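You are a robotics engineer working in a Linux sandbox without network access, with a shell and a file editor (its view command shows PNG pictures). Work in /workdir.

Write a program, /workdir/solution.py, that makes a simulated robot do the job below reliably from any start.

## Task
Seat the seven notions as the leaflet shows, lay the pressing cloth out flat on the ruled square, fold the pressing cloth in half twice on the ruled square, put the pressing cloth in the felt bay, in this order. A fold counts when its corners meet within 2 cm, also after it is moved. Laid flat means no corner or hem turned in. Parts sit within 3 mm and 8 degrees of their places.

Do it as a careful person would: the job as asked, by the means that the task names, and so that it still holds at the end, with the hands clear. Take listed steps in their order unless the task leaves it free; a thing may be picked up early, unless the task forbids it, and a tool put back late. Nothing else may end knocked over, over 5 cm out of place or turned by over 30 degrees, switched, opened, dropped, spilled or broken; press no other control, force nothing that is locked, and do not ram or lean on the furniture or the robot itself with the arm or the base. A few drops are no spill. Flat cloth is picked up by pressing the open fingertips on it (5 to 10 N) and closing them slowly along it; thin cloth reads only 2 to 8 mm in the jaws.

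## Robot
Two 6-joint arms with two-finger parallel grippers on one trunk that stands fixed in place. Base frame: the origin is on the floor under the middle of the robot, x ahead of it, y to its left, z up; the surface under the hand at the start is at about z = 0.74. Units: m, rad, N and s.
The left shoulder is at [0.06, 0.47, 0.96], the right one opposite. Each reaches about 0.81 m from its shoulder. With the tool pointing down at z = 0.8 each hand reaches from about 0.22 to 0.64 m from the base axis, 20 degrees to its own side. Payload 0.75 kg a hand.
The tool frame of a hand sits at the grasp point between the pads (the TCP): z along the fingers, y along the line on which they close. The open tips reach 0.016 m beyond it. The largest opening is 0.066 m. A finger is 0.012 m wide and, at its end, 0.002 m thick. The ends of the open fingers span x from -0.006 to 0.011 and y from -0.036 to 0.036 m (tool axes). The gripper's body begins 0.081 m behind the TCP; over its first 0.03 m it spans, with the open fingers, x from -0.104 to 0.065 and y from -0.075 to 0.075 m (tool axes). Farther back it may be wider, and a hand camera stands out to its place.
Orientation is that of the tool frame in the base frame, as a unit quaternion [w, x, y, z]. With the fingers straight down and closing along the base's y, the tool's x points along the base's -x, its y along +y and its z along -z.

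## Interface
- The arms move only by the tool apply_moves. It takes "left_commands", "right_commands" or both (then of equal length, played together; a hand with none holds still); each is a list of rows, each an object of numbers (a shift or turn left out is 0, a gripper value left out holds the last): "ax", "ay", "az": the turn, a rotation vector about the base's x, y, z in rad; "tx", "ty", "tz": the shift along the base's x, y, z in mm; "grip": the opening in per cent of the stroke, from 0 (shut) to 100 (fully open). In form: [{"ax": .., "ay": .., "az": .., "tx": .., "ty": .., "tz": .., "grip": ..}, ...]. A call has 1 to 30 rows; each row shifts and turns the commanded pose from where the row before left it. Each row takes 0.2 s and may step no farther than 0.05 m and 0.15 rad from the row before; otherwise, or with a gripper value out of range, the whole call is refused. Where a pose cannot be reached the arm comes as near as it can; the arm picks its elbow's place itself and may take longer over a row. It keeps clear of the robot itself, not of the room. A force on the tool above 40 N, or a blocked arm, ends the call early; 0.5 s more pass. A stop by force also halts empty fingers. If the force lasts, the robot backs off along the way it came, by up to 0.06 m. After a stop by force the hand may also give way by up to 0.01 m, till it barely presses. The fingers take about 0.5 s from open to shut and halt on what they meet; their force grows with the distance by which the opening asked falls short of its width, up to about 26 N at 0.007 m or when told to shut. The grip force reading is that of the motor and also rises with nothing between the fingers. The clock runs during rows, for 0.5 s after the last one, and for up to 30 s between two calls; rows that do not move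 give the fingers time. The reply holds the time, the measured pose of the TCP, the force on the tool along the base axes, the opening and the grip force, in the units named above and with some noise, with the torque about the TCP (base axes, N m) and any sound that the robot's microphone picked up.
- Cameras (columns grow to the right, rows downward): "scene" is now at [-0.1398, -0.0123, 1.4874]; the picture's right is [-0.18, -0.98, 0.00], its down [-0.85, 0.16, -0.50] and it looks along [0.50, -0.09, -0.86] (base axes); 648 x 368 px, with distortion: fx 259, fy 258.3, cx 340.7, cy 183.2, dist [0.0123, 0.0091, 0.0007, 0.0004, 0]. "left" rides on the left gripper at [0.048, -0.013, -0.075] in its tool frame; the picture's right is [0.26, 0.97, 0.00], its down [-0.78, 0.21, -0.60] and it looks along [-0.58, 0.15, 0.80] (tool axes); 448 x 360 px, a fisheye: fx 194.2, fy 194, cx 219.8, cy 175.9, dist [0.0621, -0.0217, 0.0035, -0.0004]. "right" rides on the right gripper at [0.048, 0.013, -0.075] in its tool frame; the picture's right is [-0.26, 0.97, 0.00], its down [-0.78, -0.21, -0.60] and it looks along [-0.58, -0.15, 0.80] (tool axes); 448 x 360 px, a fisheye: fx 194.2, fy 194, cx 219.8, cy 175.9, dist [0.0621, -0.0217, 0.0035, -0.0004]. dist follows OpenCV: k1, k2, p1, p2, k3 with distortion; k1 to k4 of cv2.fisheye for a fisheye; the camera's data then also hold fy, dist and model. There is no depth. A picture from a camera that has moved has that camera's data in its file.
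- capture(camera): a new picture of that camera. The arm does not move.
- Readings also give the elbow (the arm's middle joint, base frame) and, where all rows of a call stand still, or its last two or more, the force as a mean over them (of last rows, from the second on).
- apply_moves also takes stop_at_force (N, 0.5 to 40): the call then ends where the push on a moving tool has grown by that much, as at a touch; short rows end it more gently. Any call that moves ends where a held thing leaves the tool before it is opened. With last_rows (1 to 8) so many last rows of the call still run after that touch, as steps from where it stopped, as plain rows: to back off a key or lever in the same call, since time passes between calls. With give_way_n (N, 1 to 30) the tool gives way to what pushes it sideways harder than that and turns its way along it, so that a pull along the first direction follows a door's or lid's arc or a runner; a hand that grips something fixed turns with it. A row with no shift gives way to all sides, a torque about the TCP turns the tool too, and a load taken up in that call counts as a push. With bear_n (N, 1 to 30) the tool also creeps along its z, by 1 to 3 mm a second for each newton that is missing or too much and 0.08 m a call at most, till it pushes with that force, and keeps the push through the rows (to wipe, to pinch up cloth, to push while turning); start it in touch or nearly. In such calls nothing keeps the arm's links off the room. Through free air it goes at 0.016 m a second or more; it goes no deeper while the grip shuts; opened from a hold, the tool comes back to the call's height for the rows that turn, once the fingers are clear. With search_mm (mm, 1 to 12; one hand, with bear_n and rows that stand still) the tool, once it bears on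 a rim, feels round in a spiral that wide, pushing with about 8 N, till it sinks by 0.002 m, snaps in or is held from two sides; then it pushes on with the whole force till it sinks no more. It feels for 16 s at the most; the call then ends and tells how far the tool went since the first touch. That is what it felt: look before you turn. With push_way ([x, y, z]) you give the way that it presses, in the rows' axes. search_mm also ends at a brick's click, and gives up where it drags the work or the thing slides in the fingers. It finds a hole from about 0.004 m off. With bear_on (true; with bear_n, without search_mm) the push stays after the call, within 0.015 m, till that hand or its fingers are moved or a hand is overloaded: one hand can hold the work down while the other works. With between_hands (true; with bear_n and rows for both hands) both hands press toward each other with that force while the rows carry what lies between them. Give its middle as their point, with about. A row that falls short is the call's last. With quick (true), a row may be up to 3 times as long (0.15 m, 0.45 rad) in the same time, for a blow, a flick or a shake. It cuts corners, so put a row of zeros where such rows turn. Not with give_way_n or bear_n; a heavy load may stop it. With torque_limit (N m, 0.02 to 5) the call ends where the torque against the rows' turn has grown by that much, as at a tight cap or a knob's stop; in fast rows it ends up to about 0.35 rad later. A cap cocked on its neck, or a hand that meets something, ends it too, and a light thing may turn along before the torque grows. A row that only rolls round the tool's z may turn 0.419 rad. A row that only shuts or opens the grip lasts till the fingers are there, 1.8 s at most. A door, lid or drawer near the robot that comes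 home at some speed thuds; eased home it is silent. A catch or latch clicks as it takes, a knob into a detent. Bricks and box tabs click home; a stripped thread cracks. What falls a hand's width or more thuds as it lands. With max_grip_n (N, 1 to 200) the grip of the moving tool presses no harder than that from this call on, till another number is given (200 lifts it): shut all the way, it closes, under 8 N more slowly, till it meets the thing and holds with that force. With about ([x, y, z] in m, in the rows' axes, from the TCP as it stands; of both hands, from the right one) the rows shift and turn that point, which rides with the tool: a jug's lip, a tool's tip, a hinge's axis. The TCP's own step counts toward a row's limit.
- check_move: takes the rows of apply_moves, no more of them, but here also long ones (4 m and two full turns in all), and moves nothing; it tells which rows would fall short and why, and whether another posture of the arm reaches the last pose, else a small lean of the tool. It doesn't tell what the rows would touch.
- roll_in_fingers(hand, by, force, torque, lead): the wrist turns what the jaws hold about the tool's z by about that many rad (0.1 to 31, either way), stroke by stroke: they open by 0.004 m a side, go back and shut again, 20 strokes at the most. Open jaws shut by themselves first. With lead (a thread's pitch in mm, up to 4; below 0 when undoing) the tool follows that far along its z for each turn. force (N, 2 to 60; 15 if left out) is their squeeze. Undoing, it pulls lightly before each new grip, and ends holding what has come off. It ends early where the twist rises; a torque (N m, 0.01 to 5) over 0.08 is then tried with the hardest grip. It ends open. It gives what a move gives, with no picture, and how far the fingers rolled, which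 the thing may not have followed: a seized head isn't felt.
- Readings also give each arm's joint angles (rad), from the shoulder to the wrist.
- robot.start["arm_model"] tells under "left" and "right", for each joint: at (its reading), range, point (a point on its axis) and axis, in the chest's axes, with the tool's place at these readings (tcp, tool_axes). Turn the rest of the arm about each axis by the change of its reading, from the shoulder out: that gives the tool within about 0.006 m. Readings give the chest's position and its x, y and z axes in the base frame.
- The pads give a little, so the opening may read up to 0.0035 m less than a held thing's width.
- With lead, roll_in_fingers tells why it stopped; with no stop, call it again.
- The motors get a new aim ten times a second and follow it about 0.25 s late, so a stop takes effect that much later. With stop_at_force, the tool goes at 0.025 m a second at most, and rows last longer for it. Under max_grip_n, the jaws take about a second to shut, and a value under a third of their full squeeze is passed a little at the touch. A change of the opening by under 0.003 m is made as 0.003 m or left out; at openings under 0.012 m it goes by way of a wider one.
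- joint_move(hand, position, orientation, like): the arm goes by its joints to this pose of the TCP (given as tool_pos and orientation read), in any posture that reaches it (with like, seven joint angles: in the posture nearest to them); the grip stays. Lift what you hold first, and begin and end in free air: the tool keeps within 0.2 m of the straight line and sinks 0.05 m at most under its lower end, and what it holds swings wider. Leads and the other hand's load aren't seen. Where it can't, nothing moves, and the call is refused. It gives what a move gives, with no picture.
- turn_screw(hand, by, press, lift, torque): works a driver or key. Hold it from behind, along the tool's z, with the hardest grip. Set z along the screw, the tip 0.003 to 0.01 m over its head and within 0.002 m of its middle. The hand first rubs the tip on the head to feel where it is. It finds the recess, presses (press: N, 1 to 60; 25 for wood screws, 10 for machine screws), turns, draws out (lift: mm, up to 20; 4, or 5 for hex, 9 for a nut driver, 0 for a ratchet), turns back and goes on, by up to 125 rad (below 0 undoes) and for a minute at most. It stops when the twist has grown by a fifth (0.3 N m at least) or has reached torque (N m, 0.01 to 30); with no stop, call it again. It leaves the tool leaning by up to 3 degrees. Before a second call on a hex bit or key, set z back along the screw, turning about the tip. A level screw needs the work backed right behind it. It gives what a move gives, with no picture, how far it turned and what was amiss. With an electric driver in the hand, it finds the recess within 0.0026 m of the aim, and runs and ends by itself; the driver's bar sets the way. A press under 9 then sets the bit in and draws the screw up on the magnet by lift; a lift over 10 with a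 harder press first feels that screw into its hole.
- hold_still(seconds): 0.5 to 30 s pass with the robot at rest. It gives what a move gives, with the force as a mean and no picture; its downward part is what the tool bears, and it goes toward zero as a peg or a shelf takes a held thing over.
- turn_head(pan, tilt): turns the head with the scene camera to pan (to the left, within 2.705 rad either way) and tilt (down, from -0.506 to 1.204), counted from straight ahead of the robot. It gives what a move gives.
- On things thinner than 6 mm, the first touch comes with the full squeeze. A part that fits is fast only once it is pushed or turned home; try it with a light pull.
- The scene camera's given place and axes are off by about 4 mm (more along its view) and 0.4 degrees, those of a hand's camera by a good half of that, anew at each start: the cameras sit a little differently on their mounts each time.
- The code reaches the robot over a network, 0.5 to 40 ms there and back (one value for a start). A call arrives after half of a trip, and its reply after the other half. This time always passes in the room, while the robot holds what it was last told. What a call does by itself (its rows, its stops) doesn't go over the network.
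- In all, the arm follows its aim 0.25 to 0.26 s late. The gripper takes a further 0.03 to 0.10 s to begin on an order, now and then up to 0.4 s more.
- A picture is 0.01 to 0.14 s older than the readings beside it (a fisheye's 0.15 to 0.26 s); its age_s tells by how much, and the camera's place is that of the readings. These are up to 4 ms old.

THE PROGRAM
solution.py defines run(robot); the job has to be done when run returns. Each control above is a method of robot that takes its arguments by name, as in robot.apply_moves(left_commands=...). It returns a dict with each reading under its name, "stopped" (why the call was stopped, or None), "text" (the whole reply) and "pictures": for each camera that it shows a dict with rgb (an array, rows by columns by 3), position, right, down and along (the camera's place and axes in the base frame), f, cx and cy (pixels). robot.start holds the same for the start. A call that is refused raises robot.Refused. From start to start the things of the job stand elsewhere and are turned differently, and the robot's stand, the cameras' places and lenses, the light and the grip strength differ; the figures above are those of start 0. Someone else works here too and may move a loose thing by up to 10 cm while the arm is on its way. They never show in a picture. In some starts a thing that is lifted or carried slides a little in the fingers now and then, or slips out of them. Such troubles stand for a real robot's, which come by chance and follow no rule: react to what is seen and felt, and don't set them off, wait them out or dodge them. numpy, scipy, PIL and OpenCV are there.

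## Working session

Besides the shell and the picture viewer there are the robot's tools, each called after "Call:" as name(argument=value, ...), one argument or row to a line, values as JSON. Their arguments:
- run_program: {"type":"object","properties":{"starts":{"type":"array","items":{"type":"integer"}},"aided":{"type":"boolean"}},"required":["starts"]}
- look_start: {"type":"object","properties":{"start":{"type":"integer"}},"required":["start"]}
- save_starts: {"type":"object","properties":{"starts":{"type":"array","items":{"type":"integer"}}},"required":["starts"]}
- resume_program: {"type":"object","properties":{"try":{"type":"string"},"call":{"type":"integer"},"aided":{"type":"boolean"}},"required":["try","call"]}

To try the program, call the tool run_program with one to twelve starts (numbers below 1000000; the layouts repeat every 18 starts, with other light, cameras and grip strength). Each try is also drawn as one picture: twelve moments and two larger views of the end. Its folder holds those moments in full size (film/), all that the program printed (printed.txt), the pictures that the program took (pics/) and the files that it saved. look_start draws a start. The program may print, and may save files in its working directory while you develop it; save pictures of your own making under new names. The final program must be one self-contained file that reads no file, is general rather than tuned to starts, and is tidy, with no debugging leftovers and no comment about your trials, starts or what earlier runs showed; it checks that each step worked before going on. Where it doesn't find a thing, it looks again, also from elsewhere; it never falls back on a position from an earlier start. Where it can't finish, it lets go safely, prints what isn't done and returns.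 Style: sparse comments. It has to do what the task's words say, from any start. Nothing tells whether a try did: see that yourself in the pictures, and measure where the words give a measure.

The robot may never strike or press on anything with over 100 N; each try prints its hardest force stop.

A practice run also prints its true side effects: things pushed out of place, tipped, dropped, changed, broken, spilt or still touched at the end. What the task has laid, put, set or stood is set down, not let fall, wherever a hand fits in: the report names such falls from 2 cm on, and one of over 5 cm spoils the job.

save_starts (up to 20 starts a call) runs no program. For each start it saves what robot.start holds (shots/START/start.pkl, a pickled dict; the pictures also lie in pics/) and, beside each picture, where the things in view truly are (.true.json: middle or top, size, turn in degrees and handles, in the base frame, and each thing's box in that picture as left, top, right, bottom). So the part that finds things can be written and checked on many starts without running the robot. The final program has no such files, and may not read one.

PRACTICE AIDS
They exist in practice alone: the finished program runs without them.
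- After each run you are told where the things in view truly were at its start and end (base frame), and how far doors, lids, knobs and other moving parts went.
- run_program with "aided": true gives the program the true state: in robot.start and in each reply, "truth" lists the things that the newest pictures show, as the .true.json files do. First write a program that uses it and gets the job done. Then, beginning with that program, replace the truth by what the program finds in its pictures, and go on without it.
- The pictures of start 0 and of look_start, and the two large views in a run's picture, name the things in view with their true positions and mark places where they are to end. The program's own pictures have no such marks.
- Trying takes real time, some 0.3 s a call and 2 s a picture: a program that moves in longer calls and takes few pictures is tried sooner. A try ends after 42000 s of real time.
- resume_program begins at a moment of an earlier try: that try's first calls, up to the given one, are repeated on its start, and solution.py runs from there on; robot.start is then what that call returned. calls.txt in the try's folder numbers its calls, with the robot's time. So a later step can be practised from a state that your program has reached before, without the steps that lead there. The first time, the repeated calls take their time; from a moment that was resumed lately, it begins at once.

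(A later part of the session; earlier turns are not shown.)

Call:
run_program(
  starts=[152,153,154,155,156,157,158,159,160,161,148,149],
  aided=true,
)

```text
start 152: the program ran to its end; ended at 1164 s after 723 calls; force stops 0; side effects: none; picture: runs/207_start152/film.png
truly, at the start (base frame, m): blue cotton reel middle [0.348, 0.258, 0.764], turned 149.0 degrees; red cotton reel middle [0.293, 0.188, 0.764], turned -59.0 degrees; black cotton reel middle [0.379, 0.058, 0.764], turned 38.0 degrees; tailors thimble middle [0.23, 0.088, 0.755], turned 109.0 degrees; round tape measure middle [0.383, 0.192, 0.755], turned -9.0 degrees; little pincushion middle [0.337, 0.126, 0.763], turned 24.0 degrees; chalk pen middle [0.23, 0.179, 0.776], turned 42.0 degrees; pressing cloth middle [0.52, 0.241, 0.756], its own corners [[0.473, 0.346, 0.741], [0.46, 0.2, 0.74], [0.578, 0.187, 0.741], [0.589, 0.336, 0.741]], 30% lying open; ruled square top [0.4, -0.18, 0.74], turned -90.0 degrees; felt bay top [0.475, -0.515, 0.748], turned -90.0 degrees; pink notions tray middle [0.312, 0.165, 0.746], turned -94.0 degrees
truly, at the end (base frame, m): blue cotton reel middle [0.322, -0.424, 0.768], turned 68.0 degrees; red cotton reel middle [0.321, -0.485, 0.768], turned -175.0 degrees; black cotton reel middle [0.321, -0.545, 0.768], turned -70.0 degrees; tailors thimble middle [0.321, -0.605, 0.759], turned 115.0 degrees; round tape measure middle [0.262, -0.435, 0.759], turned -89.0 degrees; little pincushion middle [0.263, -0.52, 0.767], turned -59.0 degrees; chalk pen middle [0.263, -0.6, 0.78], turned -56.0 degrees; pressing cloth middle [0.466, -0.512, 0.752], its own corners [[0.531, -0.441, 0.749], [0.525, -0.442, 0.749], [0.549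, -0.449, 0.761], [0.544, -0.432, 0.749]], 29% lying open; ruled square top [0.4, -0.18, 0.74], turned -90.0 degrees; felt bay top [0.475, -0.515, 0.748], turned -90.0 degrees; wooden fitting tray middle [0.41, -0.515, 0.758], turned -90.0 degrees; pink notions tray middle [0.312, 0.165, 0.746], turned -94.0 degrees
485 seated 0.3 | 580 flat 0.99 | 602 f1 [1, 5] | 614 turn [1, 7] | 668 f2 [22] | 682 q [19] | 695 q [18] | 723 stowed [27]

start 153: the program ran to its end; ended at 1350 s after 860 calls; force stops 0; side effects: none; picture: runs/207_start153/film.png
truly, at the start (base frame, m): blue cotton reel middle [0.303, 0.128, 0.764], turned -158.0 degrees; red cotton reel middle [0.288, 0.179, 0.764], turned -172.0 degrees; black cotton reel middle [0.456, 0.111, 0.76], turned 163.0 degrees; tailors thimble middle [0.356, 0.145, 0.755], turned -172.0 degrees; round tape measure middle [0.292, 0.275, 0.755], turned 129.0 degrees; little pincushion middle [0.381, 0.22, 0.763], turned 144.0 degrees; chalk pen middle [0.242, 0.127, 0.776], turned -17.0 degrees; pressing cloth middle [0.52, 0.291, 0.756], its own corners [[0.473, 0.396, 0.741], [0.46, 0.25, 0.74], [0.578, 0.237, 0.741], [0.589, 0.386, 0.741]], 30% lying open; ruled square top [0.4, -0.13, 0.74], turned -90.0 degrees; felt bay top [0.475, -0.465, 0.748], turned -90.0 degrees; pink notions tray middle [0.31, 0.209, 0.746], turned -92.0 degrees; leaflet middle [0.715, -0.148, 0.873], turned -90.0 degrees
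truly, at the end (base frame, m): blue cotton reel middle [0.318, -0.374, 0.768], turned 149.0 degrees; red cotton reel middle [0.318, -0.434, 0.768], turned -168.0 degrees; black cotton reel middle [0.319, -0.494, 0.768], turned 44.0 degrees; tailors thimble middle [0.318, -0.554, 0.759], turned 64.0 degrees; round tape measure middle [0.259, -0.384, 0.759], turned -89.0 degrees; little pincushion middle [0.259, -0.469, 0.767], turned 59.0 degrees; chalk pen middle [0.26, -0.549, 0.78], turned -97.0 degrees; pressing cloth middle [0.471, -0.445, 0.752], its own corners [[0.556, -0.389, 0.751], [0.55, -0.392, 0.749], [0.554, -0.403, 0.769], [0.564, -0.398, 0.754]], 28% lying open; ruled square top [0.4, -0.13, 0.74], turned -90.0 degrees; felt bay top [0.472, -0.464, 0.748], turned -90.0 degrees; wooden fitting tray middle [0.407, -0.464, 0.758], turned -90.0 degrees; pink notions tray middle [0.31, 0.209, 0.746], turned -92.0 degrees
518 seated 0.3 | 612 flat 0.98 | 635 f1 [2, 7] | 645 turn [2, 8] | 693 f2 NO [3, 7] | 705 turn [3, 7] | 750 f2 NO [6, 18] | 803 f2 [25] | 820 q [21] | 834 q [21] | 860 stowed [23]

start 154: the program ran to its end; ended at 1156 s after 714 calls; force stops 0; side effects: none; picture: runs/207_start154/film.png
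truly, at the start (base frame, m): blue cotton reel middle [0.401, 0.105, 0.764], turned 25.0 degrees; red cotton reel middle [0.39, 0.325, 0.764], turned -132.0 degrees; black cotton reel middle [0.377, 0.234, 0.764], turned 136.0 degrees; tailors thimble middle [0.45, 0.154, 0.751], turned 45.0 degrees; round tape measure middle [0.3, 0.322, 0.755], turned -104.0 degrees; little pincushion middle [0.253, 0.23, 0.763], turned -157.0 degrees; chalk pen middle [0.323, 0.27, 0.776], turned -146.0 degrees; pressing cloth middle [0.519, 0.291, 0.756], its own corners [[0.473, 0.396, 0.741], [0.46, 0.25, 0.74], [0.578, 0.237, 0.741], [0.589, 0.386, 0.741]], 30% lying open; ruled square top [0.4, -0.13, 0.74], turned -90.0 degrees; felt bay top [0.475, -0.465, 0.748], turned -90.0 degrees; pink notions tray middle [0.325, 0.215, 0.746], turned -90.0 degrees; leaflet middle [0.732, -0.124, 0.873], turned -82.0 degrees; wooden fitting tray middle [0.41, -0.465, 0.758], turned -90.0 degrees
truly, at the end (base frame, m): blue cotton reel middle [0.32, -0.374, 0.768], turned -19.0 degrees; red cotton reel middle [0.32, -0.434, 0.768], turned 90.0 degrees; black cotton reel middle [0.32, -0.494, 0.768], turned 14.0 degrees; tailors thimble middle [0.319, -0.555, 0.759], turned -75.0 degrees; round tape measure middle [0.26, -0.385, 0.759], turned -90.0 degrees; little pincushion middle [0.261, -0.47, 0.767], turned 131.0 degrees; chalk pen middle [0.261, -0.55, 0.78], turned 107.0 degrees; pressing cloth middle [0.469, -0.455, 0.752], its own corners [[0.541, -0.387, 0.75], [0.538, -0.395, 0.749], [0.556, -0.392, 0.75], [0.557, -0.387, 0.749]], 28% lying open; ruled square top [0.4, -0.13, 0.74], turned -90.0 degrees; felt bay top [0.473, -0.464, 0.748], turned -90.0 degrees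; wooden fitting tray middle [0.408, -0.464, 0.758], turned -90.0 degrees; pink notions tray middle [0.326, 0.215, 0.746], turned -90.0 degrees
488 seated 0.3 | 575 flat 0.95 | 596 f1 [2, 11] | 608 turn [4, 12] | 662 f2 [18] | 676 q [21] | 690 q [17] | 714 stowed [20]

start 155: the program ran to its end; ended at 1151 s after 739 calls; force stops 0; side effects: none; picture: runs/207_start155/film.png
truly, at the start (base frame, m): blue cotton reel middle [0.467, 0.17, 0.764], turned -87.0 degrees; red cotton reel middle [0.444, 0.345, 0.764], turned 172.0 degrees; black cotton reel middle [0.424, 0.226, 0.764], turned -81.0 degrees; tailors thimble middle [0.491, 0.253, 0.755], turned -68.0 degrees; round tape measure middle [0.346, 0.371, 0.755], turned 33.0 degrees; little pincushion middle [0.397, 0.175, 0.763], turned 92.0 degrees; chalk pen middle [0.521, 0.198, 0.772], turned 148.0 degrees; pressing cloth middle [0.619, 0.341, 0.756], its own corners [[0.573, 0.446, 0.741], [0.56, 0.3, 0.74], [0.677, 0.287, 0.741], [0.689, 0.436, 0.741]], 30% lying open; ruled square top [0.5, -0.08, 0.74], turned -90.0 degrees; felt bay top [0.575, -0.415, 0.748], turned -90.0 degrees; pink notions tray middle [0.412, 0.264, 0.746], turned -87.0 degrees
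truly, at the end (base frame, m): blue cotton reel middle [0.418, -0.326, 0.768], turned -158.0 degrees; red cotton reel middle [0.418, -0.386, 0.768], turned 37.0 degrees; black cotton reel middle [0.419, -0.447, 0.768], turned -144.0 degrees; tailors thimble middle [0.419, -0.506, 0.759], turned -109.0 degrees; round tape measure middle [0.359, -0.337, 0.759], turned -89.0 degrees; little pincushion middle [0.36, -0.422, 0.767], turned 30.0 degrees; chalk pen middle [0.361, -0.502, 0.78], turned 59.0 degrees; pressing cloth middle [0.576, -0.406, 0.751], its own corners [[0.664, -0.345, 0.755], [0.659, -0.348, 0.749], [0.659, -0.348, 0.756], [0.656, -0.348, 0.754]], 26% lying open; ruled square top [0.5, -0.08, 0.74], turned -90.0 degrees; felt bay top [0.572, -0.415, 0.748], turned -90.0 degrees; wooden fitting tray middle [0.507, -0.416, 0.758], turned -90.0 degrees; pink notions tray middle [0.411, 0.264, 0.746], turned -88.0 degrees
508 seated 0.3 | 603 flat 1.0 | 626 f1 [7, 15] | 637 turn [7, 15] | 690 f2 [17] | 705 q [19] | 717 q [15] | 739 stowed [8]

start 156: the program ran to its end; ended at 1209 s after 754 calls; force stops 0; side effects: none; picture: runs/207_start156/film.png
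truly, at the start (base frame, m): blue cotton reel middle [0.375, 0.069, 0.764], turned -90.0 degrees; red cotton reel middle [0.365, 0.268, 0.764], turned -70.0 degrees; black cotton reel middle [0.375, 0.197, 0.764], turned -90.0 degrees; tailors thimble middle [0.325, 0.063, 0.755], turned -112.0 degrees; round tape measure middle [0.258, 0.258, 0.755], turned -13.0 degrees; little pincushion middle [0.294, 0.141, 0.763], turned 36.0 degrees; chalk pen middle [0.43, 0.063, 0.772], turned 117.0 degrees; pressing cloth middle [0.52, 0.241, 0.756], its own corners [[0.473, 0.346, 0.741], [0.46, 0.2, 0.74], [0.578, 0.187, 0.741], [0.589, 0.336, 0.741]], 30% lying open; ruled square top [0.4, -0.18, 0.74], turned -90.0 degrees; felt bay top [0.475, -0.515, 0.748], turned -90.0 degrees; pink notions tray middle [0.325, 0.165, 0.746], turned -90.0 degrees; leaflet middle [0.705, -0.216, 0.873], turned -88.0 degrees; wooden fitting tray middle [0.41, -0.515, 0.758], turned -90.0 degrees; patched orange t-shirt middle [0.756, 0.221, 0.778], its own corners (two of the hem, then the upper outer ends) [[0.786, 0.198, 0.745], [0.728, 0.209, 0.745], [0.661, 0.188, 0.745], [0.806, 0.264, 0.745]], the middle of its top edge [0.721, 0.225, 0.804], 17% lying open; mending basket middle [0.745, 0.215, 0.767], turned -90.0 degrees
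truly, at the end (base frame, m): blue cotton reel middle [0.32, -0.426, 0.768], turned -161.0 degrees; red cotton reel middle [0.32, -0.486, 0.768], turned 160.0 degrees; black cotton reel middle [0.32, -0.546, 0.768], turned 152.0 degrees; tailors thimble middle [0.32, -0.605, 0.759], turned 136.0 degrees; round tape measure middle [0.262, -0.436, 0.759], turned -88.0 degrees; little pincushion middle [0.262, -0.521, 0.767], turned -45.0 degrees; chalk pen middle [0.262, -0.6, 0.78], turned 11.0 degrees; pressing cloth middle [0.477, -0.513, 0.752], its own corners [[0.549, -0.447, 0.749], [0.539, -0.45, 0.749], [0.562, -0.455, 0.762], [0.562, -0.438, 0.749]], 29% lying open; ruled square top [0.4, -0.18, 0.74], turned -90.0 degrees; felt bay top [0.474, -0.515, 0.748], turned -90.0 degrees; wooden fitting tray middle [0.409, -0.515, 0.758], turned -90.0 degrees; pink notions tray middle [0.325, 0.165, 0.746], turned -90.0 degrees
509 seated 0.3 | 614 flat 0.98 | 637 f1 [1, 9] | 652 turn [1, 10] | 705 f2 [20] | 719 q [21] | 730 q [21] | 754 stowed [26]

start 157: the program ran to its end; ended at 1222 s after 759 calls; force stops 0; side effects: none; picture: runs/207_start157/film.png
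truly, at the start (base frame, m): blue cotton reel middle [0.455, 0.136, 0.76], turned -50.0 degrees; red cotton reel middle [0.359, 0.211, 0.764], turned 135.0 degrees; black cotton reel middle [0.364, 0.159, 0.764], turned -175.0 degrees; tailors thimble middle [0.312, 0.133, 0.755], turned -170.0 degrees; round tape measure middle [0.29, 0.281, 0.755], turned -139.0 degrees; little pincushion middle [0.244, 0.199, 0.763], turned 153.0 degrees; chalk pen middle [0.231, 0.13, 0.776], turned -21.0 degrees; pressing cloth middle [0.52, 0.291, 0.756], its own corners [[0.473, 0.396, 0.741], [0.46, 0.25, 0.74], [0.578, 0.237, 0.741], [0.589, 0.386, 0.741]], 30% lying open; ruled square top [0.4, -0.13, 0.74], turned -90.0 degrees; felt bay top [0.475, -0.465, 0.748], turned -90.0 degrees; pink notions tray middle [0.309, 0.204, 0.746], turned -87.0 degrees; leaflet middle [0.713, -0.093, 0.873], turned -88.0 degrees
truly, at the end (base frame, m): blue cotton reel middle [0.32, -0.375, 0.768], turned -116.0 degrees; red cotton reel middle [0.32, -0.435, 0.768], turned 108.0 degrees; black cotton reel middle [0.32, -0.495, 0.768], turned 71.0 degrees; tailors thimble middle [0.32, -0.555, 0.759], turned 82.0 degrees; round tape measure middle [0.261, -0.385, 0.759], turned -90.0 degrees; little pincushion middle [0.261, -0.469, 0.767], turned -175.0 degrees; chalk pen middle [0.261, -0.55, 0.78], turned -124.0 degrees; pressing cloth middle [0.472, -0.458, 0.751], its own corners [[0.555, -0.387, 0.75], [0.551, -0.398, 0.749], [0.555, -0.406, 0.753], [0.55, -0.39, 0.753]], 27% lying open; ruled square top [0.4, -0.13, 0.74], turned -90.0 degrees; felt bay top [0.473, -0.465, 0.748], turned -90.0 degrees; wooden fitting tray middle [0.408, -0.465, 0.758], turned -90.0 degrees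; pink notions tray middle [0.309, 0.204, 0.746], turned -87.0 degrees
493 seated 0.3 | 580 flat 1.0 | 603 f1 [3, 5] | 615 turn [3, 5] | 669 f2 [14] | 685 q [14] | 699 q [14] | 710 q [14] | 735 q [14] | 759 stowed [19]

start 158: the program ran to its end; ended at 1784 s after 1065 calls; force stops 0; side effects: none; picture: runs/207_start158/film.png
truly, at the start (base frame, m): blue cotton reel middle [0.342, 0.06, 0.764], turned -137.0 degrees; red cotton reel middle [0.307, 0.25, 0.764], turned -177.0 degrees; black cotton reel middle [0.238, 0.152, 0.764], turned 111.0 degrees; tailors thimble middle [0.436, 0.11, 0.751], turned 168.0 degrees; round tape measure middle [0.253, 0.268, 0.755], turned 0.0 degrees; little pincushion middle [0.327, 0.124, 0.763], turned 93.0 degrees; chalk pen middle [0.319, 0.181, 0.776], turned 94.0 degrees; pressing cloth middle [0.52, 0.241, 0.756], its own corners [[0.473, 0.346, 0.741], [0.46, 0.2, 0.74], [0.578, 0.187, 0.741], [0.589, 0.336, 0.741]], 30% lying open; ruled square top [0.4, -0.18, 0.74], turned -90.0 degrees; felt bay top [0.475, -0.515, 0.748], turned -90.0 degrees; pink notions tray middle [0.313, 0.165, 0.746], turned -93.0 degrees; patched orange t-shirt middle [0.756, 0.221, 0.778], its own corners (two of the hem, then the upper outer ends) [[0.786, 0.198, 0.745], [0.728, 0.209, 0.745], [0.661, 0.188, 0.745], [0.806, 0.264, 0.745]], the middle of its top edge [0.721, 0.225, 0.804], 17% lying open; mending basket middle [0.745, 0.215, 0.767], turned -90.0 degrees
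truly, at the end (base frame, m): blue cotton reel middle [0.32, -0.425, 0.768], turned 156.0 degrees; red cotton reel middle [0.32, -0.485, 0.768], turned 68.0 degrees; black cotton reel middle [0.32, -0.545, 0.768], turned 135.0 degrees; tailors thimble middle [0.32, -0.606, 0.759], turned 59.0 degrees; round tape measure middle [0.261, -0.435, 0.759], turned -89.0 degrees; little pincushion middle [0.262, -0.52, 0.767], turned 8.0 degrees; chalk pen middle [0.261, -0.6, 0.78], turned -25.0 degrees; pressing cloth middle [0.381, -0.071, 0.745], its own corners [[0.423, -0.16, 0.745], [0.43, -0.156, 0.741], [0.369, -0.173, 0.743], [0.429, -0.151, 0.746]], 28% lying open; ruled square top [0.4, -0.18, 0.74], turned -90.0 degrees; felt bay top [0.473, -0.515, 0.748], turned -90.0 degrees; wooden fitting tray middle [0.408, -0.515, 0.758], turned -90.0 degrees; pink notions tray middle [0.313, 0.165, 0.746], turned -93.0 degrees; folded blue t-shirt middle [0.705, -0.57, 0.771], turned -89.0 degrees
518 seated 0.3 | 689 flat NO 0.94 | 754 flat 0.94 | 808 flat 0.98 | 831 f1 [9, 16] | 844 turn [9, 17] | 856 turn [9, 17] | 903 f2 NO [10, 43] | 916 turn NO [10, 41] | 922 f2 NO [10, 41] | 966 f2 NO [10, 48] | 980 turn [12, 43] | 1032 f2 NO [76] | 1061 hang NO [63]

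start 159: the program ran to its end; ended at 1487 s after 892 calls; force stops 0; side effects: none; picture: runs/207_start159/film.png
truly, at the start (base frame, m): blue cotton reel middle [0.278, 0.15, 0.764], turned 31.0 degrees; red cotton reel middle [0.398, 0.274, 0.764], turned 117.0 degrees; black cotton reel middle [0.455, 0.068, 0.76], turned 137.0 degrees; tailors thimble middle [0.401, 0.071, 0.755], turned 141.0 degrees; round tape measure middle [0.256, 0.274, 0.755], turned 7.0 degrees; little pincushion middle [0.371, 0.196, 0.763], turned 99.0 degrees; chalk pen middle [0.309, 0.085, 0.776], turned -94.0 degrees; pressing cloth middle [0.52, 0.241, 0.756], its own corners [[0.473, 0.346, 0.741], [0.46, 0.2, 0.74], [0.578, 0.187, 0.741], [0.589, 0.336, 0.741]], 30% lying open; ruled square top [0.4, -0.18, 0.74], turned -90.0 degrees; felt bay top [0.475, -0.515, 0.748], turned -90.0 degrees; pink notions tray middle [0.325, 0.165, 0.746], turned -90.0 degrees; patched orange t-shirt middle [0.756, 0.221, 0.778], its own corners (two of the hem, then the upper outer ends) [[0.786, 0.198, 0.745], [0.728, 0.209, 0.745], [0.661, 0.188, 0.745], [0.806, 0.264, 0.745]], the middle of its top edge [0.721, 0.225, 0.804], 17% lying open; mending basket middle [0.745, 0.215, 0.767], turned -90.0 degrees
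truly, at the end (base frame, m): blue cotton reel middle [0.317, -0.425, 0.768], turned -26.0 degrees; red cotton reel middle [0.317, -0.485, 0.768], turned 1.0 degrees; black cotton reel middle [0.317, -0.545, 0.768], turned 11.0 degrees; tailors thimble middle [0.316, -0.605, 0.759], turned 30.0 degrees; round tape measure middle [0.258, -0.434, 0.759], turned -89.0 degrees; little pincushion middle [0.258, -0.52, 0.767], turned -3.0 degrees; chalk pen middle [0.258, -0.599, 0.78], turned 174.0 degrees; pressing cloth middle [0.356, -0.159, 0.745], its own corners [[0.263, -0.313, 0.754], [0.492, -0.287, 0.755], [0.468, -0.032, 0.741], [0.287, -0.068, 0.744]], 67% lying open; ruled square top [0.4, -0.18, 0.74], turned -90.0 degrees; felt bay top [0.47, -0.515, 0.748], turned -90.0 degrees; wooden fitting tray middle [0.405, -0.515, 0.758], turned -90.0 degrees; pink notions tray middle [0.325, 0.163, 0.746], turned -91.0 degrees; folded blue t-shirt middle [0.705, -0.57, 0.771], turned -89.0 degrees
507 seated 0.3 | 592 flat 1.0 | 615 f1 [3, 11] | 630 turn NO [3, 10] | 696 flat NO 0.87 | 839 flat NO 0.94 | 888 flat NO 0.67

start 160: the program ran to its end; ended at 1161 s after 711 calls; force stops 0; side effects: none; picture: runs/207_start160/film.png
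truly, at the start (base frame, m): blue cotton reel middle [0.319, 0.243, 0.764], turned -175.0 degrees; red cotton reel middle [0.39, 0.304, 0.764], turned -32.0 degrees; black cotton reel middle [0.325, 0.3, 0.764], turned -154.0 degrees; tailors thimble middle [0.264, 0.108, 0.755], turned -133.0 degrees; round tape measure middle [0.259, 0.304, 0.755], turned 174.0 degrees; little pincushion middle [0.331, 0.128, 0.763], turned 88.0 degrees; chalk pen middle [0.237, 0.204, 0.776], turned -127.0 degrees; pressing cloth middle [0.52, 0.291, 0.756], its own corners [[0.473, 0.396, 0.741], [0.46, 0.25, 0.74], [0.578, 0.237, 0.741], [0.589, 0.386, 0.741]], 30% lying open; ruled square top [0.4, -0.13, 0.74], turned -90.0 degrees; felt bay top [0.475, -0.465, 0.748], turned -90.0 degrees; pink notions tray middle [0.321, 0.198, 0.746], turned -87.0 degrees
truly, at the end (base frame, m): blue cotton reel middle [0.32, -0.376, 0.768], turned 130.0 degrees; red cotton reel middle [0.32, -0.437, 0.768], turned -169.0 degrees; black cotton reel middle [0.32, -0.496, 0.768], turned 68.0 degrees; tailors thimble middle [0.32, -0.557, 0.759], turned 133.0 degrees; round tape measure middle [0.261, -0.387, 0.759], turned -89.0 degrees; little pincushion middle [0.262, -0.471, 0.767], turned 15.0 degrees; chalk pen middle [0.262, -0.551, 0.78], turned 144.0 degrees; pressing cloth middle [0.469, -0.463, 0.751], its own corners [[0.543, -0.388, 0.752], [0.537, -0.393, 0.749], [0.55, -0.411, 0.753], [0.548, -0.393, 0.754]], 27% lying open; ruled square top [0.4, -0.13, 0.74], turned -90.0 degrees; felt bay top [0.474, -0.466, 0.748], turned -90.0 degrees; wooden fitting tray middle [0.409, -0.466, 0.758], turned -90.0 degrees; pink notions tray middle [0.321, 0.198, 0.746], turned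 -87.0 degrees; folded blue t-shirt middle [0.705, -0.52, 0.771], turned -89.0 degrees
485 seated 0.3 | 574 flat 0.98 | 597 f1 [5, 8] | 608 turn [5, 8] | 661 f2 [8] | 673 q [10] | 687 q [10] | 711 stowed [24]

start 161: the program ran to its end; ended at 1173 s after 743 calls; force stops 0; side effects: none; picture: runs/207_start161/film.png
truly, at the start (base frame, m): blue cotton reel middle [0.385, 0.188, 0.764], turned 110.0 degrees; red cotton reel middle [0.277, 0.371, 0.764], turned 90.0 degrees; black cotton reel middle [0.454, 0.225, 0.76], turned 147.0 degrees; tailors thimble middle [0.255, 0.185, 0.755], turned -153.0 degrees; round tape measure middle [0.245, 0.268, 0.755], turned 57.0 degrees; little pincushion middle [0.319, 0.274, 0.763], turned -179.0 degrees; chalk pen middle [0.33, 0.333, 0.776], turned -173.0 degrees; pressing cloth middle [0.52, 0.341, 0.756], its own corners [[0.473, 0.446, 0.741], [0.46, 0.3, 0.74], [0.578, 0.287, 0.741], [0.589, 0.436, 0.741]], 30% lying open; ruled square top [0.4, -0.08, 0.74], turned -90.0 degrees; felt bay top [0.475, -0.415, 0.748], turned -90.0 degrees; pink notions tray middle [0.311, 0.295, 0.746], turned -87.0 degrees; patched orange t-shirt middle [0.756, 0.321, 0.778], its own corners (two of the hem, then the upper outer ends) [[0.786, 0.298, 0.745], [0.728, 0.309, 0.745], [0.661, 0.288, 0.745], [0.806, 0.364, 0.745]], the middle of its top edge [0.721, 0.325, 0.804], 17% lying open; mending basket middle [0.745, 0.315, 0.767], turned -90.0 degrees; leaflet middle [0.717, -0.068, 0.873], turned -89.0 degrees; wooden fitting tray middle [0.41, -0.415, 0.758], turned -90.0 degrees
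truly, at the end (base frame, m): blue cotton reel middle [0.32, -0.326, 0.768], turned 49.0 degrees; red cotton reel middle [0.321, -0.386, 0.768], turned -56.0 degrees; black cotton reel middle [0.321, -0.446, 0.768], turned 104.0 degrees; tailors thimble middle [0.321, -0.507, 0.759], turned 90.0 degrees; round tape measure middle [0.262, -0.337, 0.759], turned -91.0 degrees; little pincushion middle [0.262, -0.422, 0.767], turned 114.0 degrees; chalk pen middle [0.262, -0.501, 0.78], turned 82.0 degrees; pressing cloth middle [0.475, -0.403, 0.753], its own corners [[0.561, -0.341, 0.749], [0.555, -0.346, 0.749], [0.547, -0.34, 0.756], [0.555, -0.339, 0.756]], 26% lying open; ruled square top [0.4, -0.08, 0.74], turned -90.0 degrees; felt bay top [0.474, -0.416, 0.748], turned -90.0 degrees; wooden fitting tray middle [0.409, -0.416, 0.758], turned -90.0 degrees; pink notions tray middle [0.311, 0.295, 0.746], turned -87.0 degrees
519 seated 0.3 | 606 flat 0.99 | 628 f1 [3, 9] | 638 turn [4, 9] | 692 f2 [21] | 708 q [17] | 720 q [19] | 743 stowed [15]

start 148: the program ran to its end; ended at 1187 s after 733 calls; force stops 0; side effects: none; picture: runs/207_start148/film.png
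truly, at the start (base frame, m): blue cotton reel middle [0.434, 0.161, 0.764], turned 82.0 degrees; red cotton reel middle [0.382, 0.104, 0.764], turned 111.0 degrees; black cotton reel middle [0.446, 0.226, 0.764], turned 150.0 degrees; tailors thimble middle [0.295, 0.111, 0.755], turned 57.0 degrees; round tape measure middle [0.352, 0.318, 0.755], turned 94.0 degrees; little pincushion middle [0.322, 0.226, 0.763], turned 37.0 degrees; chalk pen middle [0.349, 0.177, 0.776], turned -177.0 degrees; pressing cloth middle [0.57, 0.291, 0.756], its own corners [[0.523, 0.396, 0.741], [0.51, 0.25, 0.74], [0.628, 0.237, 0.741], [0.639, 0.386, 0.741]], 30% lying open; ruled square top [0.45, -0.13, 0.74], turned -90.0 degrees; felt bay top [0.525, -0.465, 0.748], turned -90.0 degrees; pink notions tray middle [0.375, 0.215, 0.746], turned -90.0 degrees
truly, at the end (base frame, m): blue cotton reel middle [0.368, -0.374, 0.768], turned 18.0 degrees; red cotton reel middle [0.368, -0.434, 0.768], turned 4.0 degrees; black cotton reel middle [0.368, -0.494, 0.768], turned 24.0 degrees; tailors thimble middle [0.369, -0.554, 0.759], turned -58.0 degrees; round tape measure middle [0.309, -0.384, 0.759], turned -90.0 degrees; little pincushion middle [0.309, -0.47, 0.767], turned -42.0 degrees; chalk pen middle [0.309, -0.549, 0.78], turned 86.0 degrees; pressing cloth middle [0.515, -0.444, 0.751], its own corners [[0.6, -0.381, 0.753], [0.596, -0.386, 0.749], [0.597, -0.385, 0.754], [0.595, -0.386, 0.753]], 27% lying open; ruled square top [0.45, -0.13, 0.74], turned -90.0 degrees; felt bay top [0.521, -0.464, 0.748], turned -90.0 degrees; wooden fitting tray middle [0.456, -0.464, 0.758], turned -90.0 degrees; pink notions tray middle [0.377, 0.216, 0.746], turned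 -89.0 degrees
479 seated 0.3 | 589 flat 1.0 | 612 f1 [5, 12] | 624 turn [6, 11] | 679 f2 [16] | 697 q [15] | 710 q [16] | 733 stowed [7]

start 149: the program ran to its end; ended at 1225 s after 771 calls; force stops 0; side effects: none; picture: runs/207_start149/film.png
truly, at the start (base frame, m): blue cotton reel middle [0.321, 0.177, 0.764], turned 115.0 degrees; red cotton reel middle [0.451, 0.204, 0.76], turned -140.0 degrees; black cotton reel middle [0.345, 0.337, 0.764], turned -41.0 degrees; tailors thimble middle [0.394, 0.25, 0.755], turned -153.0 degrees; round tape measure middle [0.272, 0.31, 0.755], turned -87.0 degrees; little pincushion middle [0.252, 0.217, 0.763], turned -31.0 degrees; chalk pen middle [0.322, 0.26, 0.776], turned -27.0 degrees; pressing cloth middle [0.519, 0.341, 0.756], its own corners [[0.473, 0.446, 0.741], [0.46, 0.3, 0.74], [0.577, 0.287, 0.741], [0.589, 0.436, 0.741]], 30% lying open; ruled square top [0.4, -0.08, 0.74], turned -90.0 degrees; felt bay top [0.475, -0.415, 0.748], turned -90.0 degrees; pink notions tray middle [0.316, 0.232, 0.746], turned -87.0 degrees; leaflet middle [0.694, -0.035, 0.873], turned -84.0 degrees; wooden fitting tray middle [0.41, -0.415, 0.758], turned -90.0 degrees
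truly, at the end (base frame, m): blue cotton reel middle [0.319, -0.324, 0.768], turned 64.0 degrees; red cotton reel middle [0.319, -0.384, 0.768], turned 104.0 degrees; black cotton reel middle [0.319, -0.444, 0.768], turned -86.0 degrees; tailors thimble middle [0.318, -0.504, 0.759], turned 69.0 degrees; round tape measure middle [0.26, -0.335, 0.759], turned -93.0 degrees; little pincushion middle [0.261, -0.419, 0.767], turned -87.0 degrees; chalk pen middle [0.26, -0.5, 0.78], turned -126.0 degrees; pressing cloth middle [0.479, -0.422, 0.752], its own corners [[0.55, -0.36, 0.749], [0.541, -0.359, 0.749], [0.567, -0.363, 0.75], [0.563, -0.345, 0.749]], 29% lying open; ruled square top [0.4, -0.08, 0.74], turned -90.0 degrees; felt bay top [0.472, -0.414, 0.748], turned -90.0 degrees; wooden fitting tray middle [0.407, -0.414, 0.758], turned -90.0 degrees; pink notions tray middle [0.315, 0.233, 0.746], turned -87.0 degrees
512 seated 0.3 | 630 flat 0.98 | 653 f1 [3, 10] | 665 turn [3, 11] | 718 f2 [13] | 732 q [20] | 746 q [20] | 771 stowed [26]
```

```bash
cd /workdir; python3 t_gap.py 207 | cut -c1-220; python3 t_swing.py 207, | cut -c1-200;  python3 t_turn.py 207, | cut -c1-200; python3 by.py 207_start149,207_start152,207_start154,207_start156,207_start160,207_start157,207_start148,207_start155 8
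```

```text
207/148 f1 [-5 4] [-6 0] |f2 -6,3,-5 10,4,0 6,3,0 =17 |taut -6,4,-2 9,1,1 6,2,0 =16 |slid -5,5,-2 11,0,0 7,1,0 =17 |bay -5,4,-4 -4,3,1 -5,5,0 =8
207/149 f1 [4 7] [3 1] |f2 5,9,-1 10,8,4 13,-2,0 =14 |taut 5,9,0 12,-3,14 17,-8,0 =21 |slid 6,9,0 13,-4,1 15,-9,0 =20 |bay 1,9,0 -3,-17,1 15,-13,0 =26
207/152 f1 [2 7] [ 1 -1] |f2 1,6,0 -1,3,21 4,-3,0 =22 |taut 1,6,0 3,-7,15 8,-11,0 =20 |slid 1,6,0 3,-6,14 8,-11,0 =19 |bay -1,6,0 -8,-18,12 9,-13,0 =28
207/153 f1 [-1 4] [0 3] |f2 -2,4,-3 -6,15,19 -2,-5,3 =26 |taut -4,5,0 -1,6,21 2,-6,5 =22 |slid -3,5,0 -1,6,21 2,-7,5 =22 |bay -3,6,-2 -14,2,18 -9,-8,3 =23
207/154 f1 [3 2] [ 3 -3] |f2 -3,1,-6 10,12,0 9,-5,3 =18 |taut -5,2,-1 14,1,8 7,-11,1 =21 |slid -5,2,-1 11,-1,0 7,-10,1 =17 |bay -8,3,-1 -5,-15,0 0,-16,-1 =21
207/155 f1 [3 4] [-2 -3] |f2 -1,3,-8 9,12,-2 13,9,-7 =17 |taut -4,5,-4 12,3,7 12,6,-4 =20 |slid -3,5,-5 12,2,-1 12,4,-5 =16 |bay -3,5,-6 -3,5,1 -3,8,-1 =9
207/156 f1 [ 0 10] [1 0] |f2 -1,10,-1 3,13,16 9,5,0 =21 |taut -1,11,0 8,5,18 10,-7,0 =22 |slid -1,10,-1 7,4,17 11,-7,-1 =21 |bay -3,10,0 -8,-13,13 9,-13,0 =27
207/157 f1 [-3 5] [-2 -3] |f2 -7,5,0 1,14,3 4,10,2 =14 |taut -7,5,0 7,4,2 7,3,1 =14 |slid -7,5,0 -3,-1,3 7,3,1 =14 |bay -11,4,-1 -19,0,3 -3,5,3 =19
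207/160 f1 [-2 6] [-5 2] |f2 -6,5,-4 -102,107,3 -1,3,1 =148 |taut -9,5,-1 -100,110,9 -1,-1,2 =149 |slid -9,3,-1 -120,91,2 0,-1,2 =151 |bay -5,6,-3 -23,-7,1 -5,-5,2 =24
207/161 f1 [-8 2] [-4 -1] |f2 -10,3,-1 -3,20,7 5,9,9 =21 |taut -9,4,-1 5,12,4 8,6,3 =18 |slid -9,4,0 7,13,5 9,4,5 =19 |bay -5,6,0 1,14,7 2,6,7 =16
f2 [-3.   4.9 -2.9 -6.9 20.8  7.1  6.   2.4  1.1 31.9] [ 4.1  2.7  2.6 32.2 29.1  8.   4.9  5.6  3.8 38.8]
taut [-3.9  5.6 -0.9 -3.1 13.2  9.9  7.6 -2.7  0.8 32.1] [ 4.2  2.5  1.2 32.6 32.6  6.5  4.7  6.4  2.2 39. ]
slid [-3.5  5.4 -1.  -6.  10.4  6.2  7.8 -3.3  0.8 31.6] [ 4.4  2.3  1.5 38.4 27.3  7.6  4.2  5.8  2.7 39.9]
bay [-4.3  5.9 -1.7 -8.6 -4.6  5.7  1.  -4.4  1.3 20. ] [ 3.2  2.1  2.   7.3 10.4  6.1  7.3  9.   2.4  6.9]
207 148 grip-centre -18 corner-grip 104 ang -13 -9 mid [-6. 20.] corner [76. 79.] dx 97
207 149 grip-centre -12 corner-grip 89 ang -5 -4 mid [ 7. -8.] corner [83. 57.] dx 67
207 152 grip-centre 0 corner-grip 72 ang 0 0 mid [-9.  3.] corner [62. 74.] dx 53
207 153 grip-centre -10 corner-grip 85 ang -4 -15 mid [-1. 19.] corner [84. 68.] dx 61
207 154 grip-centre -3 corner-grip 73 ang 2 -6 mid [-4.  9.] corner [75. 74.] dx 54
207 155 grip-centre -14 corner-grip 92 ang -5 -10 mid [4. 9.] corner [88. 68.] dx 153
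207 156 grip-centre 12 corner-grip 44 ang 11 -4 mid [3. 2.] corner [79. 68.] dx 60
207 157 grip-centre -4 corner-grip 77 ang 0 -7 mid [-1.  7.] corner [80. 70.] dx 54
207 160 grip-centre 10 corner-grip 28 ang 12 -4 mid [-5.  3.] corner [70. 70.] dx 50
207 161 grip-centre -8 corner-grip 81 ang -1 -7 mid [ 1. 13.] corner [81. 74.] dx 61
207/148 (450, -130) ang 1 mid [-13 44] x [-171 -156 140 132] tipR-c3 [20 17] c0-end [19 -23] c0 moved [1 0] c3-end [26 -20] c3-c0 [6 3] L-10,-8
207/149 (400, -80) ang 1 mid [5 40] x [-153 -131 161 143] tipR-c3 [22 12] c0-end [7 -17] c0 moved [4 7] c3-end [24 -12] c3-c0 [13 -2] L-16,-7
207/152 (400, -180) ang -3 mid [6 38] x [-145 -134 159 145] tipR-c3 [16 15] c0-end [15 -21] c0 moved [-1 -2] c3-end [18 -26] c3-c0 [4 -3] L-12,-6
207/153 None ang -0 mid [6 45] x [-151 -134 159 152] tipR-c3 [16 20] c0-end [16 -22] c0 moved [2 0] c3-end [16 -27] c3-c0 [-2 -5] L-7,-1
207/153 None ang -1 mid [6 40] x [-152 -132 165 146] tipR-c3 [16 20] c0-end [16 -22] c0 moved [2 0] c3-end [16 -27] c3-c0 [-2 -5] L-7,-1
207/154 None ang 1 mid [9 43] x [-145 -131 163 150] tipR-c3 [23 17] c0-end [13 -14] c0 moved [3 0] c3-end [25 -19] c3-c0 [9 -5] L-13,-5
207/155 (500, -80) ang 1 mid [-13 44] x [-171 -156 139 133] tipR-c3 [28 6] c0-end [12 -20] c0 moved [4 0] c3-end [29 -11] c3-c0 [13 9] L-4,-9
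207/156 (400, -180) ang 3 mid [3 50] x [-152 -129 172 124] tipR-c3 [20 16] c0-end [14 -16] c0 moved [-1 -1] c3-end [22 -12] c3-c0 [9 5] L-33,-13
207/157 None ang 1 mid [10 47] x [-144 -133 164 153] tipR-c3 [27 11] c0-end [15 -21] c0 moved [4 -2] c3-end [23 -13] c3-c0 [4 10] L-9,-5
207/158 None ang 9 mid [12 58] x [-134 -120 174 128] tipR-c3 [16 -3] c0-end [17 -16] c0 moved [3 14] c3-end [21 10] c3-c0 [1 12] L-11,-5
207/158 None ang -3 mid [18 33] x [-129 -132 161 173] tipR-c3 [16 -3] c0-end [17 -16] c0 moved [3 14] c3-end [21 10] c3-c0 [1 12] L-11,-5
207/158 None ang -4 mid [27 27] x [-130 -116 172 183] tipR-c3 [16 -3] c0-end [17 -16] c0 moved [3 14] c3-end [21 10] c3-c0 [1 12] L-11,-5
207/158 None ang -2 mid [14 39] x [-142 -128 170 156] tipR-c3 [16 -3] c0-end [17 -16] c0 moved [3 14] c3-end [21 10] c3-c0 [1 12] L-11,-5
207/159 (400, -180) ang 4 mid [5 49] x [-137 -127 166 121] 
207/160 None ang 1 mid [11 43] x [-144 -132 169 152] tipR-c3 [21 14] c0-end [17 -18] c0 moved [3 2] c3-end [19 -13] c3-c0 [-1 3] L-9,-7
207/161 None ang 1 mid [6 43] x [-146 -130 160 142] tipR-c3 [24 14] c0-end [19 -24] c0 moved [2 -2] c3-end [26 -17] c3-c0 [5 9] L-19,-11
```

View /workdir/view/a.png

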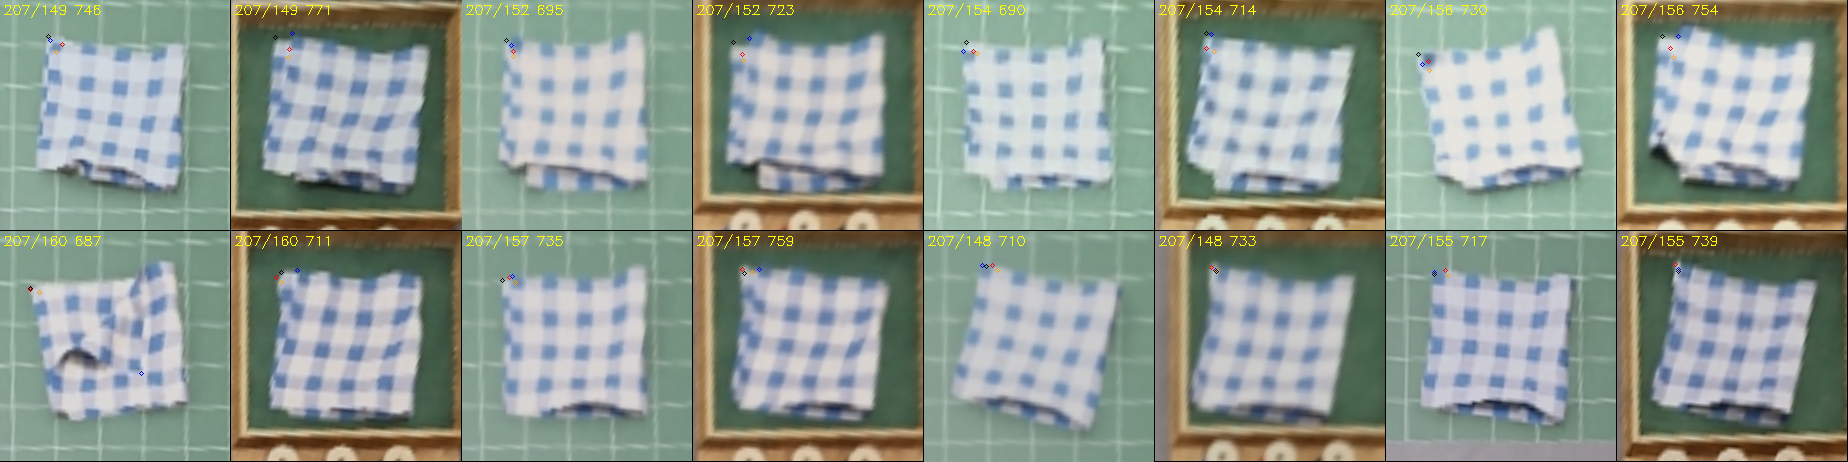

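```bash
cd /workdir && cat > tk.py <<'EOF'
from dev import *
ims=[[],[]]; px=200
for r in sys.argv[1].split(','):
    V=views(r); t=open(f'runs/{r}/log.txt').read()
    A=[v for v in V if v.tag.startswith('R take<')]; B=[v for v in V if v.tag=='held page']; Z=[v for v in V if 'R pinch_edge' in v.tag]
    for z,a,b in list(zip(Z,A,B))[:1]:
        out=[]
        for k,v in enumerate((z,a,b)):
            C=np.array(v.truth['pressing cloth']['own_corners'])+v.mat.p-v.truth['ruled square']['top']; i=np.sort(np.argsort(C[:,0])[:2]); C=C[i]
            out.append(f"{(1e3*(C[0]-C[1])).round().astype(int)} z{1e3*(C[1,2]-TABLE):.0f} x{1e3*v.mat.local(C[1])[0]:.0f} y{1e3*v.mat.local(C[1])[1]:.0f}")
            if k:
                im,pts=zoom(v,C.mean(0)+[0.018,0.005,0.003],0.035,px); im=np.ascontiguousarray(im)
                for c,col in zip(C,[(0,0,255),(255,0,0)]):
                    d=length(v.project(pts)-v.project(c)); y,x=np.unravel_index(d.argmin(),d.shape); cv2.circle(im,(int(x),int(y)),3,col,1)
                ims[k-1].append(label(im,f'{r[9:]} {v.call}'))
        print(r,i,out)
show('a',montage(ims[0]+ims[1],len(ims[0]),1.0))
EOF
python3 tk.py $(for s in 148 155 157 149 154 161 152 156 160; do echo -n 207_start$s,; done)207_start153
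```

```text
207_start148 [2 3] ['[-6  0 -1] z2 x-153 y-34', '[-4  1  0] z1 x-145 y-32', '[-3  1 -2] z24 x-172 y-28']
207_start155 [2 3] ['[-2 -3 -6] z8 x-156 y-33', '[ 2 -2 -1] z2 x-139 y-31', '[  5  -2 -10] z20 x-182 y-21']
207_start157 [2 3] ['[-2 -3 -1] z2 x-132 y-28', '[-1 -2 -1] z2 x-119 y-23', '[ 3  5 -7] z15 x-152 y-19']
207_start149 [2 3] ['[3 1 0] z1 x-137 y-39', '[ 2 -2  0] z1 x-127 y-31', '[  9   6 -20] z21 x-153 y-28']
207_start154 [2 3] ['[ 3 -3  0] z1 x-135 y-34', '[-4 -2 -2] z5 x-112 y-33', '[ -2  10 -10] z21 x-150 y-36']
207_start161 [2 3] ['[-4 -1  0] z4 x-129 y-36', '[7 3 1] z6 x-117 y-36', '[ 15  11 -15] z28 x-149 y-28']
207_start152 [2 3] ['[ 1 -1  0] z1 x-141 y-29', '[-1 -3 -1] z3 x-129 y-25', '[ -3  13 -17] z27 x-147 y-19']
207_start156 [2 3] ['[ 1  0 -1] z2 x-134 y-33', '[ 1 -2  0] z2 x-124 y-28', '[  0  17 -20] z26 x-139 y-30']
207_start160 [2 3] ['[-5  2  0] z1 x-128 y-34', '[1 2 0] z1 x-125 y-29', '[ 10   4 -18] z19 x-148 y-22']
207_start153 [2 3] ['[0 2 0] z1 x-137 y-31', '[-1  1  0] z1 x-126 y-25', '[-2  0 -1] z1 x-144 y-9']
```

View /workdir/view/a.png

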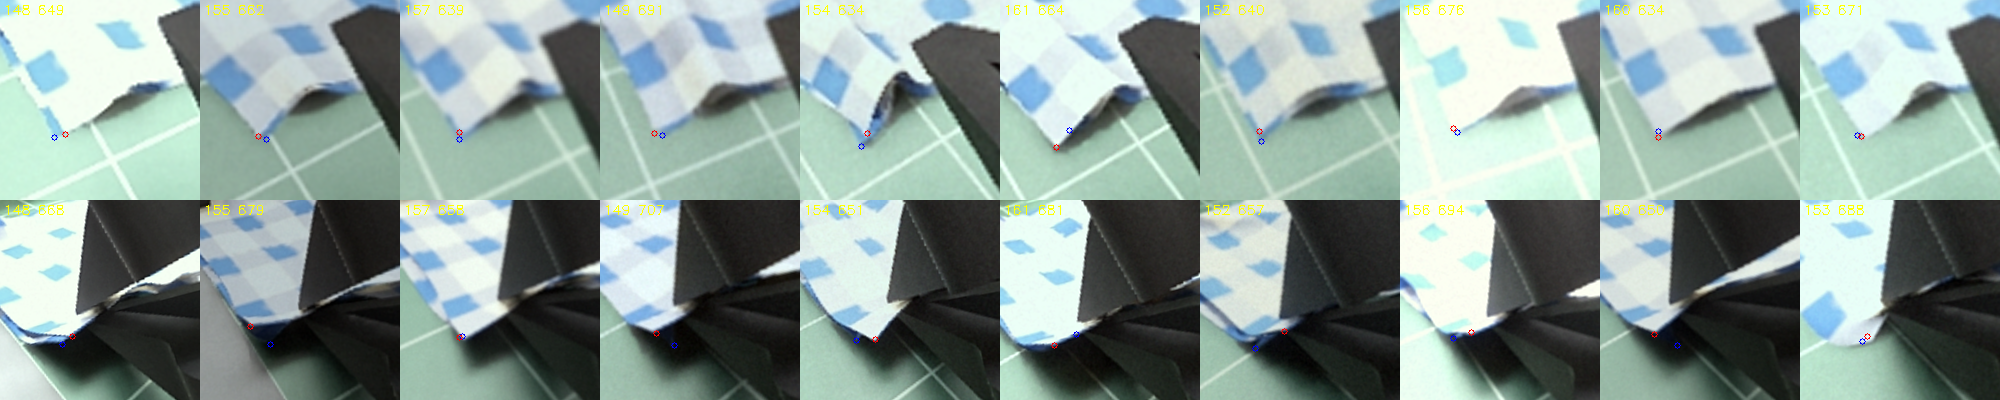

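```bash
cd /workdir && grep -h "== call.* turn" runs/198_start{66,58,67,68}/log.txt; cat > e75.py <<'EOF'
def offs(tag):
    _scene(RIG); C=1e3*RIG.mat.local(own(RIG)); f=lambda d:','.join(str(int(round(x))) for x in d)
    print(SPY.n,tag,'c2-c3',f(C[2]-C[3]),'c3-tip',f(C[3]-1e3*RIG.mat.local(tip_of(RIG.right))),'c3-c0',f(C[3]-C[0]),'c1-c0',f(C[1]-C[0]),'tipz',round(1e3*(tip_of(RIG.right)[2]-TABLE)),'w',round(1e3*RIG.right.width,1))
_pl=Rig.play; LOUD=[0]
def pl(s,*a,**k):
    r=_pl(s,*a,**k)
    if LOUD[0]: offs(sys._getframe(1).f_code.co_name)
    return r
Rig.play=pl
_sc=SideGrip.scoop
def sc(s,*a): LOUD[0]=Q.get('loud',1); _sc(s,*a); offs('shut'); LOUD[0]=1
SideGrip.scoop=sc
def body(robot):
    exec(Q.get('do',''),globals())
    rig,L,R=resume(robot)
    second_fold(rig,survey(rig)); LOUD[0]=0; survey(rig); offs('end'); mark(rig,'f2')
EOF
./p.sh e75.py 198_start66 'Q={}'
```

```text
== call 164 t 315.5 turn
== call 177 t 349.9 turn
== call 183 t 345.0 turn
== call 163 t 317.0 turn
```

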